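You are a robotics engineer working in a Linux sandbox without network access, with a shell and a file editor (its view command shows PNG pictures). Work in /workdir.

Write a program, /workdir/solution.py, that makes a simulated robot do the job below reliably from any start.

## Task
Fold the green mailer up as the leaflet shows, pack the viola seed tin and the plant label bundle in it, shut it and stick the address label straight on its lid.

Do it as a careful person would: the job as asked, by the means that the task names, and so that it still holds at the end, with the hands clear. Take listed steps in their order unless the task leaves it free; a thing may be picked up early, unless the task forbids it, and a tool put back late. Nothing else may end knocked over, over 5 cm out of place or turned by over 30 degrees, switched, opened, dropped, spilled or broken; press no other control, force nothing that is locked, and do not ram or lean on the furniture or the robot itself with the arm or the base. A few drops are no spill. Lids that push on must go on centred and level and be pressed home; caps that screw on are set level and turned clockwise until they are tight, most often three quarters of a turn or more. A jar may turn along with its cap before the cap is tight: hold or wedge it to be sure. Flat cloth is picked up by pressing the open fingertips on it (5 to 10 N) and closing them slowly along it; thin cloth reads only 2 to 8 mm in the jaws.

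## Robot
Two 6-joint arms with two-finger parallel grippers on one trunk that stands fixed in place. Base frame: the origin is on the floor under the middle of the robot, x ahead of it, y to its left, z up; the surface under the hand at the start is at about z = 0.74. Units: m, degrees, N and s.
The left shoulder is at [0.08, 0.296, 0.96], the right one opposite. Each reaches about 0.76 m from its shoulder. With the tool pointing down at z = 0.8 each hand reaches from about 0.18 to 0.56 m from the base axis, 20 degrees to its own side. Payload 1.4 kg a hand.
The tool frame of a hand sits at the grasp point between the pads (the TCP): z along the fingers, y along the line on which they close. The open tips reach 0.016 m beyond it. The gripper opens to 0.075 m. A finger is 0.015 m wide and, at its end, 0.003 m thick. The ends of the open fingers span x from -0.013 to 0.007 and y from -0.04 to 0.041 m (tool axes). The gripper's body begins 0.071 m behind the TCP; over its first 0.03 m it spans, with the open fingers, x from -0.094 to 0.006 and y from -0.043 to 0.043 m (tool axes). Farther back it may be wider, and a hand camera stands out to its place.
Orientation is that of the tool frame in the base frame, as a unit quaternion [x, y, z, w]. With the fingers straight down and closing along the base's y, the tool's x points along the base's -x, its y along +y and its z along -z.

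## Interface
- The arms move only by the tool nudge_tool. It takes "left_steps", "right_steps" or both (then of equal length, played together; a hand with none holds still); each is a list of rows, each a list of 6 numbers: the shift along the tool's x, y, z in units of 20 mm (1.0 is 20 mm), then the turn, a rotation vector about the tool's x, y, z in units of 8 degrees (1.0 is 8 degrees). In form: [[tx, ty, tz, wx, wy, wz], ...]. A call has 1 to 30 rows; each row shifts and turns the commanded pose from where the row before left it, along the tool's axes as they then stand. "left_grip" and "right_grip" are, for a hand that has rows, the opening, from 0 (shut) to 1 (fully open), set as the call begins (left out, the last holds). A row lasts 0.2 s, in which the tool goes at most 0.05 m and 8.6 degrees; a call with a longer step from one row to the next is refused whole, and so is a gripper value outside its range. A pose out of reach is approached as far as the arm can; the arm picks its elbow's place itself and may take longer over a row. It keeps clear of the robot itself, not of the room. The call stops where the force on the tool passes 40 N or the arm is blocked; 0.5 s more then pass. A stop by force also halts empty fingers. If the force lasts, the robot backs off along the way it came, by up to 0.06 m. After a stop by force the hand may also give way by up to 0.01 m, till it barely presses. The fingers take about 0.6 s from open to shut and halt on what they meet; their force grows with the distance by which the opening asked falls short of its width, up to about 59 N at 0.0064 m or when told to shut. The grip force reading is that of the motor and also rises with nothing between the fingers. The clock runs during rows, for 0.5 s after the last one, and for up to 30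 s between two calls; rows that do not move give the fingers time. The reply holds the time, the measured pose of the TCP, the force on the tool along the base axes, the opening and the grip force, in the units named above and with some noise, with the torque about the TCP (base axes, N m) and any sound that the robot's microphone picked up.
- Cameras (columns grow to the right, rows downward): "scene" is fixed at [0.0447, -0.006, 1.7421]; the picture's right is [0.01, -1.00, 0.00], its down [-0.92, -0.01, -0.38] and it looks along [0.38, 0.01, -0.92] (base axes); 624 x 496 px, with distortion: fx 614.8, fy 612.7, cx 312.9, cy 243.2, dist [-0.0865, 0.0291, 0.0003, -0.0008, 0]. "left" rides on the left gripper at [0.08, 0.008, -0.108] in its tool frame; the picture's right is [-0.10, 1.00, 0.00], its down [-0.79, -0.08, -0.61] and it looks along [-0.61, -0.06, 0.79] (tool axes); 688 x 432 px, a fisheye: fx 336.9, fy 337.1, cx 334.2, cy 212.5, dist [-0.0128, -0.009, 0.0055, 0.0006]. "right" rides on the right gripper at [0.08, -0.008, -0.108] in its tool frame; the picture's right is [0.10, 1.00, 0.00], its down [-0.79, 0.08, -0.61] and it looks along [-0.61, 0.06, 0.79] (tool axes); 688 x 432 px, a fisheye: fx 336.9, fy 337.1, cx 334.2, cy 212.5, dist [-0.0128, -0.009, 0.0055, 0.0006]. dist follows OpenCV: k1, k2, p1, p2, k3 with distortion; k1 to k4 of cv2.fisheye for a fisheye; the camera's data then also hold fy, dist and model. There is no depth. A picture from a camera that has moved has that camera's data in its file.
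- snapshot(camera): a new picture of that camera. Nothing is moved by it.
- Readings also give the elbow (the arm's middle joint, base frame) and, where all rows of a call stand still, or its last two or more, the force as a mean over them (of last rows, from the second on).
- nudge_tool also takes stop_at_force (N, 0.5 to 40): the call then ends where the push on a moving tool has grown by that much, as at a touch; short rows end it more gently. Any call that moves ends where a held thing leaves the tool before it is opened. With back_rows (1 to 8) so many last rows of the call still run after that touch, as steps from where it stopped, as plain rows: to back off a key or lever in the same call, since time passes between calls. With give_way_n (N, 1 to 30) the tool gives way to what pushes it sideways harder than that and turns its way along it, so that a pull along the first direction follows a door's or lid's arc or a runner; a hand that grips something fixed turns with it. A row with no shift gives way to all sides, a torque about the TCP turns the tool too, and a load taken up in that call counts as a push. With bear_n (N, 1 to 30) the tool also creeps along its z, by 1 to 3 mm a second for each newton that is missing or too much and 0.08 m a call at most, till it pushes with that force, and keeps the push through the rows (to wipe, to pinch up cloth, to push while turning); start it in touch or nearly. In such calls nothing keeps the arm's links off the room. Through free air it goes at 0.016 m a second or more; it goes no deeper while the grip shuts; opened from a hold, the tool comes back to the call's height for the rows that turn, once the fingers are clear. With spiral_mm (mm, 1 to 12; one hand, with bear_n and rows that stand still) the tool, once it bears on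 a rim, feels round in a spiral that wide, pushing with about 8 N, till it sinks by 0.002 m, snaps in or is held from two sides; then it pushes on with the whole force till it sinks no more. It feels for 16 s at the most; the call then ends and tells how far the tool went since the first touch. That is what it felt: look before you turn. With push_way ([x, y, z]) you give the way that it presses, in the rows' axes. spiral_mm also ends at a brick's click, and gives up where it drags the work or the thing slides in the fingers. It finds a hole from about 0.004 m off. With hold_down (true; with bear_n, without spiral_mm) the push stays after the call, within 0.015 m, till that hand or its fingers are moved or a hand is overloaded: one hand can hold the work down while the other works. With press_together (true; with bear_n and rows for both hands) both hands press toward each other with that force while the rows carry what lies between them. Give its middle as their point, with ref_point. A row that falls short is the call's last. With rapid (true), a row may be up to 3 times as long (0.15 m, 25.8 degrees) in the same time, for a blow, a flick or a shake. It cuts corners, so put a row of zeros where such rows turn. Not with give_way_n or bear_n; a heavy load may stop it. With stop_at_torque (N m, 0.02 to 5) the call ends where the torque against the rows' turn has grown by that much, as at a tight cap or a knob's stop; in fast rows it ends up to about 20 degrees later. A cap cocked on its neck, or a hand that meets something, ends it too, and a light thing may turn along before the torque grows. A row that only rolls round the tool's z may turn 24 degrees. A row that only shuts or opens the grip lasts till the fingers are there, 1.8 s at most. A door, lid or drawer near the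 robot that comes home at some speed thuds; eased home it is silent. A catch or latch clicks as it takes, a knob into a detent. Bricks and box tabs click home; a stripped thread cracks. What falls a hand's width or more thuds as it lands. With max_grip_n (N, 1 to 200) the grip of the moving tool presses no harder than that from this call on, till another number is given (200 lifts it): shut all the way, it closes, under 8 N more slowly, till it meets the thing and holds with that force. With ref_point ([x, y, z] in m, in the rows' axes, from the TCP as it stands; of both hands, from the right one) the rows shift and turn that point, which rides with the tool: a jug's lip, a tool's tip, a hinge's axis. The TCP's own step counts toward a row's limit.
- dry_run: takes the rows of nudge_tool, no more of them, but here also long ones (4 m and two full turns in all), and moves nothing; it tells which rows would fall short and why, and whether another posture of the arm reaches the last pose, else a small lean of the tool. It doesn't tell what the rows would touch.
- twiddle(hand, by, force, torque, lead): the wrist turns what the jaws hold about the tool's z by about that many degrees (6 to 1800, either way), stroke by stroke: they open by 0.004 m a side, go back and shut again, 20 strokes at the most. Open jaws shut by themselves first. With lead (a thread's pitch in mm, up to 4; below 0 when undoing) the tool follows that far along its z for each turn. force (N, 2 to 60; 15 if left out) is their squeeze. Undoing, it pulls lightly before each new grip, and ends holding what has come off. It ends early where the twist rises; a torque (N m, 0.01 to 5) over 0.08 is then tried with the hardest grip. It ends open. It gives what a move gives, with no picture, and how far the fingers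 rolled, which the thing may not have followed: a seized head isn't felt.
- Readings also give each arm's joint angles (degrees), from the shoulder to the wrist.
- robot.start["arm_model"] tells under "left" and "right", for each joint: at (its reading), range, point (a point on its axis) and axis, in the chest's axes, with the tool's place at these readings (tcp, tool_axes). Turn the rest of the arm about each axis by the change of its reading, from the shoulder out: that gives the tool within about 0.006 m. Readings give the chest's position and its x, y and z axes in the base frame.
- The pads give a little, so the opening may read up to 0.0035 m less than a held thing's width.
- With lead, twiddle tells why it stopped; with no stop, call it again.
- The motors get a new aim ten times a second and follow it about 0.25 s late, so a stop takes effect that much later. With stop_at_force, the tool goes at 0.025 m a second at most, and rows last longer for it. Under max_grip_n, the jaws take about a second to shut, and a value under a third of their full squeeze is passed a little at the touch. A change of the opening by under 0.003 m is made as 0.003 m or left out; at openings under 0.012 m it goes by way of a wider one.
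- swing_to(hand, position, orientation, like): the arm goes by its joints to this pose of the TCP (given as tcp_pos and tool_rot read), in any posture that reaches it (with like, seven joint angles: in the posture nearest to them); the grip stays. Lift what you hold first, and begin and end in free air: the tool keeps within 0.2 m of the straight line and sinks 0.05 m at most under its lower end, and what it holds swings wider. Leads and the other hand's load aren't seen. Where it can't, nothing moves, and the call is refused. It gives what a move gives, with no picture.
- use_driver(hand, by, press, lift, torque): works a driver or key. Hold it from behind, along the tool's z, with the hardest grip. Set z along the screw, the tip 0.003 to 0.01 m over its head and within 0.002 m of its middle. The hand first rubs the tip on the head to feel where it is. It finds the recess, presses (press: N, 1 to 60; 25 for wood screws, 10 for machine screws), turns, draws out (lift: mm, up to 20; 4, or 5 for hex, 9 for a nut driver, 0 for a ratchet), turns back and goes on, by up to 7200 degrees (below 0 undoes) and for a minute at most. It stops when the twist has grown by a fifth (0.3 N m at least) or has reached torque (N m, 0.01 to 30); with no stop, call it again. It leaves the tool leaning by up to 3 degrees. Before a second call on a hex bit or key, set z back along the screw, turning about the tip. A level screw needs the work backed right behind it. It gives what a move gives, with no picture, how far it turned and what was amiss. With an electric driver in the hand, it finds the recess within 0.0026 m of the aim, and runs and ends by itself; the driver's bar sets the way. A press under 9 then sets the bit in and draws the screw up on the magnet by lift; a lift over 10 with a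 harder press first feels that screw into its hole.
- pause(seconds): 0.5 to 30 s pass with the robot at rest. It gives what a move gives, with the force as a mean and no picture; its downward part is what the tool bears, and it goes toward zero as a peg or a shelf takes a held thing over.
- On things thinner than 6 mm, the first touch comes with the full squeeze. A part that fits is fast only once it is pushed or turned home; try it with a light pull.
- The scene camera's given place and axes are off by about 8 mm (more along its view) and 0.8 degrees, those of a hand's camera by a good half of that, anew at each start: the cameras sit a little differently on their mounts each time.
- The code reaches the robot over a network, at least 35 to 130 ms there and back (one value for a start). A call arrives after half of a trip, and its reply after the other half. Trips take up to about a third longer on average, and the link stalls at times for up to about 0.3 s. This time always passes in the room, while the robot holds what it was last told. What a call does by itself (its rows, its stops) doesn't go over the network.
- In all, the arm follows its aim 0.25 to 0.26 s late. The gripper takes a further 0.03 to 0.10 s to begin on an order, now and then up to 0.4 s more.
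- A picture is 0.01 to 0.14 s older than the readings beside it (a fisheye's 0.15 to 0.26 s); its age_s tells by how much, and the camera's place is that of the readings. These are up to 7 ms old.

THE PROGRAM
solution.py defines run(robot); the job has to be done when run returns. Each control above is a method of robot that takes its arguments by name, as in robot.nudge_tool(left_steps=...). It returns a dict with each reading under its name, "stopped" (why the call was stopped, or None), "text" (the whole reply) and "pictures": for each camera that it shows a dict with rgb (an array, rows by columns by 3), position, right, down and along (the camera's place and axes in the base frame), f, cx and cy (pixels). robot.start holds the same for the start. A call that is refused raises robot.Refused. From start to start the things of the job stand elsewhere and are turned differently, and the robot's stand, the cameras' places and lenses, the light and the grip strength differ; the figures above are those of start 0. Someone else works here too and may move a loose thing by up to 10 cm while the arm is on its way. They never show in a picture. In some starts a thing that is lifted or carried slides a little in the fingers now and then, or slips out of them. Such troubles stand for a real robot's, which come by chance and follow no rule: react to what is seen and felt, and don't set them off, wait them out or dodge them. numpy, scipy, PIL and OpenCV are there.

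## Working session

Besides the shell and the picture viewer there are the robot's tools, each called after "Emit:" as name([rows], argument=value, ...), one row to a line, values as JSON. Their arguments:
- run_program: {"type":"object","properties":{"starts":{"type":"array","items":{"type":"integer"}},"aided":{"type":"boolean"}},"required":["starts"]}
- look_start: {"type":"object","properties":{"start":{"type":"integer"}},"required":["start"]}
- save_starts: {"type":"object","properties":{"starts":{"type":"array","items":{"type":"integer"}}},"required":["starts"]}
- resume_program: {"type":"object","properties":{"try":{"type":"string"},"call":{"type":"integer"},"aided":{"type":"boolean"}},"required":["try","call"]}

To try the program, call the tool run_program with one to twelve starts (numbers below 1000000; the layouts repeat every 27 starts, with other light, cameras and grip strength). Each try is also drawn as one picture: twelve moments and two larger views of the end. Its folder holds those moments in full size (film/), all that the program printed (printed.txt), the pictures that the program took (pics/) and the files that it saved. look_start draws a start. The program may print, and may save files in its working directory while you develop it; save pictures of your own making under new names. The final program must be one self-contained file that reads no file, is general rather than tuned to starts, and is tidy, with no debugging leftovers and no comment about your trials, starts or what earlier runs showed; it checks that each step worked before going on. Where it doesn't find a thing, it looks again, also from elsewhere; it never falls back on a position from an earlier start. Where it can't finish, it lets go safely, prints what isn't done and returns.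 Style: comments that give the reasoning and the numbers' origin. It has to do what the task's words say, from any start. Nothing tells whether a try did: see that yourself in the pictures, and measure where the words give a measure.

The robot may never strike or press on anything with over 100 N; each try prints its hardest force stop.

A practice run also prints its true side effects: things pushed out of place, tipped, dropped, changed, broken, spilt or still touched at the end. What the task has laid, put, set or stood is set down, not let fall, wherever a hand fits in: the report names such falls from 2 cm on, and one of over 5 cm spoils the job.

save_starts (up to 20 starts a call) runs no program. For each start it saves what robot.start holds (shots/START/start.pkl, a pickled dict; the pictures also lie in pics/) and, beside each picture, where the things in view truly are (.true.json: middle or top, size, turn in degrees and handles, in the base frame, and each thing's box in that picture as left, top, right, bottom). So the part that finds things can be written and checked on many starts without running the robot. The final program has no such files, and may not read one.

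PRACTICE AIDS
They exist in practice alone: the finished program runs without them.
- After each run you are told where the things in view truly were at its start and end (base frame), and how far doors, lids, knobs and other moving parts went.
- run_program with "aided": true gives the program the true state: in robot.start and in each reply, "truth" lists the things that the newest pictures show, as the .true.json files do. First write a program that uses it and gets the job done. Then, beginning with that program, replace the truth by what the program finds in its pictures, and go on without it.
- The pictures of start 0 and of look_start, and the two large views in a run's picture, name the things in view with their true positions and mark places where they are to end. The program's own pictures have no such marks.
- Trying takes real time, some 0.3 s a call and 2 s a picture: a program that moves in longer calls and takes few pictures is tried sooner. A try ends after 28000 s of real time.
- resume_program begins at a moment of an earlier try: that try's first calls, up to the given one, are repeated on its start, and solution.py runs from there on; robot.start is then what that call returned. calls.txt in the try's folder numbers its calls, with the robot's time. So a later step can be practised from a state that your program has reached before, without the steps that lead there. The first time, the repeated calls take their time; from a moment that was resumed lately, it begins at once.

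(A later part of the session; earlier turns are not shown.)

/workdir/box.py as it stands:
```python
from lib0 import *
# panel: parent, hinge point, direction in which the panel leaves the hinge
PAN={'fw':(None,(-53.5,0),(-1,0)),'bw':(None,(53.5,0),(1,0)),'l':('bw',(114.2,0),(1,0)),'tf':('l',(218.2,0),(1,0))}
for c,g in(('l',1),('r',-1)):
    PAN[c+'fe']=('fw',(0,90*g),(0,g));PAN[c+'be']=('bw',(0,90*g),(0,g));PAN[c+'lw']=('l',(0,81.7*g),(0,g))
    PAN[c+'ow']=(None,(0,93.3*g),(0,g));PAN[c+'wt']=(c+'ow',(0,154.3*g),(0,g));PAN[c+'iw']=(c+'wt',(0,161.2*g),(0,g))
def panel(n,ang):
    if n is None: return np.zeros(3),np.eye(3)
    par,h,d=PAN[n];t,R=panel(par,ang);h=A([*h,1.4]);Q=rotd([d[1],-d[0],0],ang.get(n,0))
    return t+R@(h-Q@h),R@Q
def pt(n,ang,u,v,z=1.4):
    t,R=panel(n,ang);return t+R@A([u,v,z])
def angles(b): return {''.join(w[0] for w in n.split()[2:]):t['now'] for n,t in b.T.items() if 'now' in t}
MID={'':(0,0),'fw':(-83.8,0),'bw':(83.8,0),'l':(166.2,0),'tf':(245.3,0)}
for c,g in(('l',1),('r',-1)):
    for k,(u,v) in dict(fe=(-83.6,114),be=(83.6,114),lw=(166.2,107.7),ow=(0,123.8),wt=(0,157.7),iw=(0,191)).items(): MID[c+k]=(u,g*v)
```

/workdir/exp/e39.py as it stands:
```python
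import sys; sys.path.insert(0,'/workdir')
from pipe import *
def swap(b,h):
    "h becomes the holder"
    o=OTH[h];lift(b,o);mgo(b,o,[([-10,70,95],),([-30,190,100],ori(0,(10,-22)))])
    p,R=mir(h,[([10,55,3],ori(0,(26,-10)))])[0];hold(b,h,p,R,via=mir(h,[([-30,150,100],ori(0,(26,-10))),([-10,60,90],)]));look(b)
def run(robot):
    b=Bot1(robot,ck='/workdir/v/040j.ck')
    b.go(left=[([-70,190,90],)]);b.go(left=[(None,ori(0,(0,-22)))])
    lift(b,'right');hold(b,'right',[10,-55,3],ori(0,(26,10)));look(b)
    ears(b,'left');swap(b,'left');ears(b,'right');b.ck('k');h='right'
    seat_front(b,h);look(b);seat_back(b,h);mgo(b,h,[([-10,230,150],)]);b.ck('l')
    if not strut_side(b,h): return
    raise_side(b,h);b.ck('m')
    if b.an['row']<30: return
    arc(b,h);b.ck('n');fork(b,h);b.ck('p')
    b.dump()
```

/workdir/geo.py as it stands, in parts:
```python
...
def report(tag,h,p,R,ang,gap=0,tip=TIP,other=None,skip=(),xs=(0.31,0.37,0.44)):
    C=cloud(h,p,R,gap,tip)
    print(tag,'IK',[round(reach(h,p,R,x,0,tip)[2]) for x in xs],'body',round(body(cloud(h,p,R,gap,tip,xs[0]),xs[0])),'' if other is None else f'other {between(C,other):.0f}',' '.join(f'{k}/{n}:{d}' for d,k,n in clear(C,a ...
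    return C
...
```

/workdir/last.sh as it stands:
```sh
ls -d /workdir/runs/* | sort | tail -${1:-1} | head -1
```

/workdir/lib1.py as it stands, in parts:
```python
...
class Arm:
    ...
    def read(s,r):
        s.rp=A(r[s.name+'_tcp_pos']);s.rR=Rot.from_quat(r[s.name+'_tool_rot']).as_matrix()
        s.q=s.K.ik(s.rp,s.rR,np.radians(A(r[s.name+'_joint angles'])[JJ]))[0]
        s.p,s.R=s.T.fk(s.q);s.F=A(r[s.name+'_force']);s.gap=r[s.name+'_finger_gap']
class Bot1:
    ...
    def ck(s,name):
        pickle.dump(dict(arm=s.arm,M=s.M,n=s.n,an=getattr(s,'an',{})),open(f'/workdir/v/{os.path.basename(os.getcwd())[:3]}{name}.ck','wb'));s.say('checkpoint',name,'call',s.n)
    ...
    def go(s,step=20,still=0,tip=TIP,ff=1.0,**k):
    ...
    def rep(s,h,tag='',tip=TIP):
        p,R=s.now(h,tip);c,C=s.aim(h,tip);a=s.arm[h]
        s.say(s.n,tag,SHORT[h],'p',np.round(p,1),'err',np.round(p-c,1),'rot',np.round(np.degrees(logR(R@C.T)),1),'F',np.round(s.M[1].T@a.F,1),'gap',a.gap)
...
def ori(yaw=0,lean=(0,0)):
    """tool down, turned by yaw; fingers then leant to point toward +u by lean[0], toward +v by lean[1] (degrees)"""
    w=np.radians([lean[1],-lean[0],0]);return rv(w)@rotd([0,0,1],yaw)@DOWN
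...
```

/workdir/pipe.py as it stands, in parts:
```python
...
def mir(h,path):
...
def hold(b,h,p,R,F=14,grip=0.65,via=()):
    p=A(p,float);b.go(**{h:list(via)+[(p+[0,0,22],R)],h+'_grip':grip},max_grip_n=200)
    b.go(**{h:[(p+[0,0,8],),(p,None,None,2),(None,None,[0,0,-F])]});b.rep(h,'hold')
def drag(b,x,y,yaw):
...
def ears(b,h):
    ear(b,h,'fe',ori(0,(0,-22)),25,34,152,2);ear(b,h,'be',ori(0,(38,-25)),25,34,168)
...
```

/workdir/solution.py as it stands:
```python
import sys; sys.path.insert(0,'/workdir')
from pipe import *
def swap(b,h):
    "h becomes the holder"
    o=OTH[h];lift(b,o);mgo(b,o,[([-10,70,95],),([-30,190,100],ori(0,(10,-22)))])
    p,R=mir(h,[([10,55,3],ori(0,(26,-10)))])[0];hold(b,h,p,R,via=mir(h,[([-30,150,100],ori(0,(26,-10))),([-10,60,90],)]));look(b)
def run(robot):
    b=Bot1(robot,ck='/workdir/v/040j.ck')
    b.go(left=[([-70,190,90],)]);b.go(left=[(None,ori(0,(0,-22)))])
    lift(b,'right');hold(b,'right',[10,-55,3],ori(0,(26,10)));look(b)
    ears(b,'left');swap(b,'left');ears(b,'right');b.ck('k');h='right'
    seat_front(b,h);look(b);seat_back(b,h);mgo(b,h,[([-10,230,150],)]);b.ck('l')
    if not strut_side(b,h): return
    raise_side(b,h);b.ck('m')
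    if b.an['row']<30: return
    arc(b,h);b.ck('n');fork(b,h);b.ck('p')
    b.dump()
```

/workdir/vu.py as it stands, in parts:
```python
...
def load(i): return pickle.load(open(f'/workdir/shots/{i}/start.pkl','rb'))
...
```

```bash
cd /workdir; cat $(sh last.sh)/log.txt | sed 's/np.float64//g'
```

```text
93 hold R p [  3.8 -58.6   3. ] err [-6.2 -3.6 -0. ] rot [-1.   0.9  0.7] F [-4.5 -0.8 28.5] gap 0.0486
   track [396.8   9.2   2.1] res 2.6 bw=75 fw=87 l=5 lbe~-12 lfe=-10 llw~-2 low~2 lwt~-3 rbe=-12 rfe=-13
96 fe L p [-38.2  59.8  26.7] err [-5.1 -3.2 -0.8] rot [-0.5  0.7 -0.4] F [ 2.  -0.1 -1. ] gap 0.0
     bw=75 fw=72 l=5 lbe=-12 lfe=155 llw=-2 rbe=-12 rfe=-13 | d [ 0. -0.] 0.2 tilt 0
   track [397.    8.7   2.3] res 3.4 bw=75 fw=72 l~5 lbe~-12 lfe=94 llw=-2 rbe=-12 rfe=-13
101 be L p [55.4 58.4 33.5] err [8.4 0.4 4.5] rot [ 0.2 -1.3  0.7] F [-2.8  1.2  0.3] gap 0.0
     bw=64 fw=72 l=5 lbe=154 lfe=94 llw=-2 rbe=-11 rfe=-13 | d [1. 0.] -0.2 tilt 0
   track [398.6   9.2   2. ] res 1.5 bw=66 fw=72 l~5 lbe=92 lfe=94 llw~-2 rbe=-11 rfe=-13
  ! 108 stopped in row 6 (left hand): the force on the tool passed its limit at 40 N (the readings are from after the stop); the commanded pose is now the measured one
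108 hold L p [18.5 41.8  8. ] err [0. 0. 0.] rot [0. 0. 0.] F [0.2 0.6 1. ] gap 0.0486
   track [407.9  15.1   0.3] res 3.3 bw=70 fw=74 l=4 lbe=104 lfe=118 llw=-2 rbe~-11 rfe=-13
111 fe R p [-50.  -68.7  25.5] err [-10.5  -5.7  -5.8] rot [-1.4  1.8  0.2] F [ 2.  -1.4 -1.8] gap 0.0
     bw=72 fw=73 l=4 lbe=92 lfe=137 llw=-2 rbe=-11 rfe=93 | d [ 0. 18.] -4.8 tilt 0
   track [408.9  33.7  -3.2] res 2.5 bw=72 fw=73 l=4 lbe=92 lfe=136 llw~-2 rbe~-11 rfe=53
116 be R p [ 57.1 -62.3  30.4] err [ 8.4 -4.3  1.1] rot [-0.1 -1.3 -1.4] F [-0.7 -1.2 -0.2] gap 0.0
     bw=72 fw=73 l=4 lbe=92 lfe=124 llw=-2 rbe=106 rfe=53 | d [ 6. 13.] 15.3 tilt 0
   track [414.1  52.9  13.9] res 1.2 bw=73 fw=73 l=4 lbe=92 lfe=94 llw~-2 rbe=59 rfe=42
checkpoint k call 119
    seat bw=73 fw=92 l=4 lbe=92 lfe=94 llw=-2 rbe=58 rfe=42 | d [7. 1.] 3.7 tilt 0
   track [421.2  55.3  17.5] res 1.1 bw=73 fw=88 l=4 lbe=92 lfe=94 llw~-2 rbe=58 rfe=42
  unreachable right [  80. -158.  167.] 0.0272 [ 11.  72.  17.  87.  38. -60.]
```

```bash
cd /workdir; python - <<'E'
s=open('exp/e39.py').read()
s=s.replace("mir(h,[([10,55,3],ori(0,(26,-10)))])[0];hold(b,h,p,R,via=mir(h,[([-30,150,100],ori(0,(26,-10))),([-10,60,90],)]))","mir(h,[([10,33,3],ori(0,(26,-6)))])[0];hold(b,h,p,R,12,0.55,via=mir(h,[([-30,150,100],ori(0,(26,-6))),([-20,33,90],)]))")
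s=s.replace("ears(b,'left');swap","ears(b,'left');b.ck('j');swap")
open('exp/e39.py','w').write(s)
s=open('pipe.py').read()
s=s.replace("b.go(**{h:[(p+[0,0,8],),(p,None,None,2),(None,None,[0,0,-F])]});b.rep(h,'hold')","b.go(**{h:[(p+[0,0,7],),(p-[0,0,2],None,None,3),(None,None,[0,0,-F],5)]});b.rep(h,'hold')")
open('pipe.py','w').write(s)
E
cp exp/e39.py solution.py
```

```text
(no output)
```

Emit:
resume_program(try="040_start18", call=88, aided=true)

```text
start 18: the program ran to its end; ended at 401 s after 73 calls; force stops 1, the hardest at 40 N; side effects: sp box is still touched; sp box right front ear is still touched; sp box right roll is still touched; sp box right inner is still touched; picture: runs/050_start18/film.png
truly, at the start (base frame, m): green mailer middle [0.361, 0.026, 0.741], turned -80.0 degrees; viola seed tin middle [0.336, 0.333, 0.748], turned -84.0 degrees; green mailer inside top [0.365, 0.027, 0.743], turned -80.0 degrees; plant label bundle middle [0.573, 0.271, 0.748], turned 88.0 degrees; address label middle [0.583, -0.3, 0.815], turned -84.0 degrees; green mailer left inner wall middle [0.327, 0.214, 0.741], turned to 0.0 degrees (shut 90.0, open 0.0); green mailer left wall top middle [0.333, 0.182, 0.741], turned to 0.0 degrees (shut 90.0, open 0.0); green mailer left outer wall middle [0.339, 0.148, 0.741], turned to -0.0 degrees (shut 90.0, open 0.0); green mailer left front ear middle [0.259, 0.123, 0.741], turned to -0.0 degrees (shut 90.0, open 0.0); green mailer left back ear middle [0.422, 0.152, 0.741], turned to 0.0 degrees (shut 90.0, open 0.0); green mailer right front ear middle [0.3, -0.1, 0.741], turned to -0.0 degrees (shut 90.0, open 0.0); green mailer front wall middle [0.278, 0.011, 0.741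], turned to 0.0 degrees (shut 90.0, open 0.0); green mailer right outer wall middle [0.383, -0.096, 0.741], turned to -0.0 degrees (shut 90.0, open 0.0); green mailer right wall top middle [0.389, -0.129, 0.741], turned to 0.0 degrees (shut 90.0, open 0.0); green mailer right inner wall middle [0.395, -0.162, 0.741], turned to 0.0 degrees (shut 90.0, open 0.0); green mailer left lid wing middle [0.506, 0.158, 0.741], turned to 0.0 degrees (shut 90.0, open 0.0)
truly, at the end (base frame, m): green mailer middle [0.407, 0.094, 0.741], turned -100.0 degrees; viola seed tin middle [0.336, 0.333, 0.748], turned -84.0 degrees; green mailer inside top [0.411, 0.093, 0.743], turned -100.0 degrees; plant label bundle middle [0.573, 0.271, 0.748], turned 88.0 degrees; address label middle [0.583, -0.3, 0.815], turned -84.0 degrees; green mailer right wall top middle [0.387, -0.023, 0.801], turned to 20.8 degrees (shut 90.0, open 0.0); green mailer right inner wall middle [0.388, -0.02, 0.834], turned to 9.9 degrees (shut 90.0, open 0.0); green mailer right front ear middle [0.36, 0.009, 0.772], turned to 85.8 degrees (shut 90.0, open 0.0); green mailer right outer wall middle [0.389, -0.011, 0.769], turned to 65.5 degrees (shut 90.0, open 0.0); green mailer right back ear middle [0.427, 0.002, 0.774], turned to 96.7 degrees (shut 90.0, open 0.0); green mailer front wall middle [0.353, 0.103, 0.772], turned to 85.9 degrees (shut 90.0, open 0.0); green mailer back wall middle [0.465, 0.084, 0.772], turned to 80.9 degrees (shut 90.0, open 0.0); green mailer right lid wing middle [0.453, -0.02, 0.854], turned to -0.2 degrees (shut 90.0, open 0.0); green mailer lid middle [0.471, 0.083, 0.854], turned to 7.4 degrees (shut 90.0, open 0.0); green mailer left front ear middle [0.391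, 0.187, 0.772], turned to 92.8 degrees (shut 90.0, open 0.0); green mailer left back ear middle [0.457, 0.176, 0.774], turned to 92.2 degrees (shut 90.0, open 0.0)
truly, parts that move: green mailer left inner wall turns from 90 (shut) to 0 (open) degrees: 0 at the start, 0 to 0.1 on the way, 0.1 at the end; green mailer left wall top turns from 90 (shut) to 0 (open) degrees: 0 at the start, -0.1 to 0 on the way, -0.1 at the end; green mailer left outer wall turns from 90 (shut) to 0 (open) degrees: -0 at the start, -0 to 1 on the way, 0.5 at the end; green mailer left front ear turns from 90 (shut) to 0 (open) degrees: -0 at the start, -10 to 156 on the way, 92.8 at the end; green mailer left back ear turns from 90 (shut) to 0 (open) degrees: 0 at the start, -17.5 to 154.7 on the way, 92.2 at the end; green mailer right front ear turns from 90 (shut) to 0 (open) degrees: -0 at the start, -18.1 to 165.8 on the way, 85.8 at the end; green mailer front wall turns from 90 (shut) to 0 (open) degrees: 0 at the start, 0 to 92.6 on the way, 85.9 at the end; green mailer right outer wall turns from 90 (shut) to 0 (open) degrees: -0 at the start, -0 to 76.3 on the way, 65.5 at the end
```

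```bash
cd /workdir; cat $(sh last.sh)/log.txt | sed 's/np.float64//g' | tail -n +9
```

```text
checkpoint j call 104
108 hold L p [ 8.3 32.   1.1] err [-1.7 -1.   0.1] rot [ 0.3  0.1 -0.7] F [-3.1  1.  22.9] gap 0.0415
   track [398.    8.9   2.1] res 1.2 bw=66 fw=72 l=5 lbe=93 lfe=93 llw~-2 rbe~-11 rfe=-13
111 fe R p [-45.9 -61.6  30. ] err [-5.   1.3 -2. ] rot [-0.2  0.5  0. ] F [ 2.9 -0.6 -0.3] gap 0.0
     bw=66 fw=69 l=5 lbe=93 lfe=93 llw=-2 rbe=-11 rfe=164 | d [ 0. -0.] -0.1 tilt 0
   track [398.3   8.8   2. ] res 0.9 bw=66 fw=70 l=5 lbe=93 lfe=93 llw~-2 rbe~-11 rfe=100
116 be R p [ 56.4 -61.3  29.2] err [ 4.9 -3.3 -0.5] rot [-0.3 -0.6 -0.7] F [-2.  -1.2  0.4] gap 0.0
     bw=64 fw=70 l=5 lbe=93 lfe=93 llw=-2 rbe=161 rfe=100 | d [-0.  0.] 0.2 tilt 0
   track [398.5   9.    2.3] res 2.8 bw=66 fw=70 l~5 lbe=93 lfe=93 llw~-2 rbe=97 rfe=99
checkpoint k call 119
    seat bw=67 fw=93 l=4 lbe=93 lfe=93 llw=-2 rbe=97 rfe=99 | d [ 1. -0.] 0.2 tilt 0
   track [399.4   8.7   2.5] res 1.5 bw=67 fw=88 l=4 lbe=93 lfe=93 llw~-2 rbe=97 rfe=99
    seat bw=76 fw=88 l=23 lbe=93 lfe=93 llw=-2 rbe=97 rfe=99 rlw=-11 | d [-10.  -4.] -6.6 tilt 0
   track [391.3   5.   -3.2] res 3.1 bw=82 fw=88 l=8 lbe=93 lfe=93 llw=-2 rbe=97 rfe=99
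checkpoint l call 130
133 edge R p [ -11.3 -216.1   -1.7] err [-5.3  2.9  0.9] rot [ 0.6  0.8 -0.4] F [-3.1 -7.7  5.1] gap 0.0751
    strut bw=82 fw=88 l=8 lbe=93 lfe=93 llw=-2 rbe=97 rfe=99 riw=6 rwt=14 | d [0. 1.] 0.1 tilt 0
   track [391.8   5.6  -3.2] res 3.4 bw=82 fw=88 l=8 lbe=93 lfe=93 llw~-2 rbe~97 rfe=99 riw=6 rwt=14
  ! 137 stopped in row 11 (right hand): the force on the tool passed its limit at 40 N (the readings are from after the stop); the commanded pose is now the measured one
137 under R p [  -8.9 -231.8    2. ] err [0. 0. 0.] rot [0. 0. 0.] F [0.5 0.5 0.1] gap 0.0381
     bw=82 fw=88 l=8 lbe=93 lfe=93 llw=-2 rbe=97 rfe=99 riw=6 rwt=14 | d [ 1. -1.] -0.4 tilt 0
  ! 140 right hand out of reach, approached as far as the arm can: row 14 (row 14: the arm would meet the other arm; short by 0.005 m and 2.0 degrees)
141  R p [ -0.  -95.7 106.2] err [0. 0. 0.] rot [0. 0. 0.] F [ 0.3 -0.7 -0.2] gap 0.0024
     bw=82 fw=88 l=8 lbe=92 lfe=93 llw=-2 rbe=97 rfe=99 riw=7 row=75 rwt=17 | d [2. 7.] 0.1 tilt 0
   track [394.2  13.2  -3.1] res 2.8 bw=82 fw=88 l=8 lbe=92 lfe=93 llw~-2 rbe=97 rfe=99 riw=7 row~37 rwt=15
checkpoint m call 144
    arc bw=81 fw=87 l=7 lbe=92 lfe=93 llw=-2 rbe=97 rfe=84 riw=10 row=48 rwt=19 | d [10. 81.] -6.8 tilt 0
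checkpoint n call 146
36 [  -3. -161.   43.] [50.6, 19.9, 9.6, 81.0, 86.9] 0.036 0.1
  ! 148 right hand out of reach, approached as far as the arm can: row 2 (row 2: the arm would meet the other arm; short by 0.022 m and 3.0 degrees)
24 [  -2. -135.   43.] [63.4, 20.3, 9.4, 81.0, 86.1] 0.0241 0.1
  ! 150 right hand out of reach, approached as far as the arm can: row 1 (row 1: the arm would meet the other arm; short by 0.018 m and 5.0 degrees)
24 down [  -2. -136.   43.] [62.9, 20.4, 9.7, 81.0, 86.1] 0.0241 0.0
  ! 152 right hand out of reach, approached as far as the arm can: row 1 (row 1: the arm would meet the other arm; short by 0.02 m and 5.0 degrees)
24 down [  -2. -137.   43.] [62.6, 20.7, 9.9, 81.0, 86.1] 0.0241 0.2
  ! 154 right hand out of reach, approached as far as the arm can: row 1 (row 1: the arm would meet the other arm; short by 0.018 m and 6.0 degrees)
shut [  -2. -137.   43.] [56.2, 21.1, 10.3, 81.0, 86.1] 0.0 0.0
  ! 156 right hand out of reach, approached as far as the arm can: row 1 (row 1: the arm would meet the other arm; short by 0.019 m and 2.0 degrees)
down [  -2. -137.   43.] [56.2, 21.3, 10.4, 81.0, 86.1] 0.0 0.1
  ! 158 right hand out of reach, approached as far as the arm can: row 1 (row 1: the arm would meet the other arm; short by 0.019 m and 0.0 degrees)
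open [  -1. -138.   43.] [62.3, 22.2, 10.1, 80.9, 86.0] 0.0258 0.1
  ! 160 right hand out of reach, approached as far as the arm can: row 2 (row 2: the arm would meet the other arm; short by 0.018 m and 0.0 degrees)
refused it found no way there; nothing moved
out [  -4. -134.   49.] [65.5, 20.8, 9.9, 80.9, 85.9] 0.0258 0.1
checkpoint p call 160
```

```bash
cd /workdir; cat > g10.py <<'E'
from geo import *
for bw,l in((67,4),(76,23),(82,8),(90,4)):
    an={'fw':88,'bw':bw,'l':l,'lfe':93,'lbe':93,'rfe':99,'rbe':97}
    report(f'{bw} {l}','left',[8,32,1],ori(0,(26,-6)),an,41,xs=(0.39,))
E
python g10.py; python - <<'E'
import pickle
L=pickle.load(open('runs/050_start18/logs.pkl','rb'))
for i,l in enumerate(L[30:42]):
    r=l[2];d={''.join(w[0] for w in t['name'].split()[2:]):t['now'] for t in r.get('truth',[]) if 'now' in t};m=[t for t in r['truth'] if t['name']=='green mailer']
    print(i+119,l[0][:5],{k:d.get(k) for k in('bw','l','rlw','rbe')},m and (m[0]['centre'],m[0]['yaw']),l[4]['right_force'],l[4]['right_wrist_torque'],l[4]['left_force'])
E
```

```text
67 4 IK [63] body 123  
76 23 IK [63] body 123  body/l:5 body/llw:5
82 8 IK [63] body 123  body/llw:8
90 4 IK [63] body 123  body/l:0 body/llw:1
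119 snaps {'bw': 66.1, 'l': None, 'rlw': 0.4, 'rbe': 97.2} ([0.399, 0.009, 0.741], -88.0) [1.0, 0.8, -0.4] [0.03, -0.09, -0.01] [-2.4, 0.8, 21.4]
120 nudge {'bw': 66.6, 'l': 4.5, 'rlw': None, 'rbe': 97.2} ([0.399, 0.009, 0.741], -88.0) [-3.7, -0.3, -0.1] [0.0, -0.06, -0.06] [-1.7, 1.0, 21.0]
121 nudge {'bw': 66.6, 'l': 4.5, 'rlw': None, 'rbe': 97.2} ([0.399, 0.009, 0.741], -88.0) [-2.6, 2.0, 1.0] [-0.04, -0.03, -0.03] [-2.2, -0.1, 22.0]
122 snaps {'bw': 66.6, 'l': 4.5, 'rlw': None, 'rbe': 97.2} ([0.399, 0.009, 0.741], -88.0) [-2.6, 2.0, 1.0] [-0.04, -0.03, -0.03] [-2.2, -0.1, 22.0]
123 nudge {'bw': 66.6, 'l': 4.5, 'rlw': 0.4, 'rbe': 97.2} ([0.399, 0.009, 0.741], -88.0) [-3.1, 0.5, -1.0] [-0.02, -0.04, -0.01] [-2.0, 0.3, 20.9]
124 nudge {'bw': 66.6, 'l': 4.5, 'rlw': 0.4, 'rbe': 97.2} ([0.399, 0.009, 0.741], -88.0) [0.5, -0.2, 0.9] [0.02, 0.07, 0.04] [-2.3, 0.9, 22.1]
125 nudge {'bw': 66.5, 'l': 3.1, 'rlw': 13.9, 'rbe': 97.2} ([0.399, 0.009, 0.741], -88.0) [-0.8, -0.8, 0.4] [0.13, 0.02, 0.01] [-2.0, 0.9, 21.4]
126 nudge {'bw': 76.3, 'l': 22.7, 'rlw': -10.7, 'rbe': 97.2} ([0.39, 0.004, 0.742], -94.0) [6.8, -2.3, -2.0] [0.24, 0.74, -0.27] [-4.7, 0.0, 21.4]
127 nudge {'bw': 81.5, 'l': 10.1, 'rlw': -7.5, 'rbe': 97.2} ([0.391, 0.005, 0.741], -93.0) [-0.3, -2.5, -0.5] [0.07, 0.03, 0.0] [-3.9, -0.2, 22.1]
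128 nudge {'bw': 81.5, 'l': 7.7, 'rlw': -0.2, 'rbe': 97.2} ([0.391, 0.005, 0.741], -93.0) [3.0, -0.7, -1.0] [-0.03, 0.03, 0.0] [-3.6, -0.3, 20.6]
129 snaps {'bw': 81.5, 'l': 7.7, 'rlw': -0.2, 'rbe': 97.2} ([0.391, 0.005, 0.741], -93.0) [3.0, -0.7, -1.0] [-0.03, 0.03, 0.0] [-3.6, -0.3, 20.6]
130 nudge {'bw': 81.5, 'l': 7.7, 'rlw': None, 'rbe': 97.2} ([0.391, 0.005, 0.741], -93.0) [2.9, -0.2, -0.2] [0.03, -0.01, 0.0] [-3.7, 0.2, 21.7]
```

```bash
cd /workdir; ls; ls runs | tail -5; wc -l *.py
```

```text
__pycache__
box.py
cal1.py
cal2.py
cal3.py
dev.py
exp
fit0.py
fr.py
fr2.py
g1.py
g10.py
g2.py
g3.py
g4.py
g5.py
g6.py
g7.py
g8.py
g9.py
geo.py
last.sh
lib0.py
lib1.py
mont.py
pics
pipe.py
runs
shots
show.py
solution.py
start0
tc.py
v
vu.py
046_start18
047_start18
048_start18
049_start18
050_start18
   16 box.py
    9 cal1.py
   26 cal2.py
   28 cal3.py
   19 dev.py
   61 fit0.py
   26 fr.py
   18 fr2.py
   11 g1.py
    4 g10.py
    9 g2.py
    9 g3.py
   10 g4.py
    4 g5.py
   20 g6.py
   13 g7.py
   18 g8.py
    8 g9.py
   69 geo.py
   95 lib0.py
  143 lib1.py
   12 mont.py
  166 pipe.py
    9 show.py
   17 solution.py
    6 tc.py
   20 vu.py
  846 total
```

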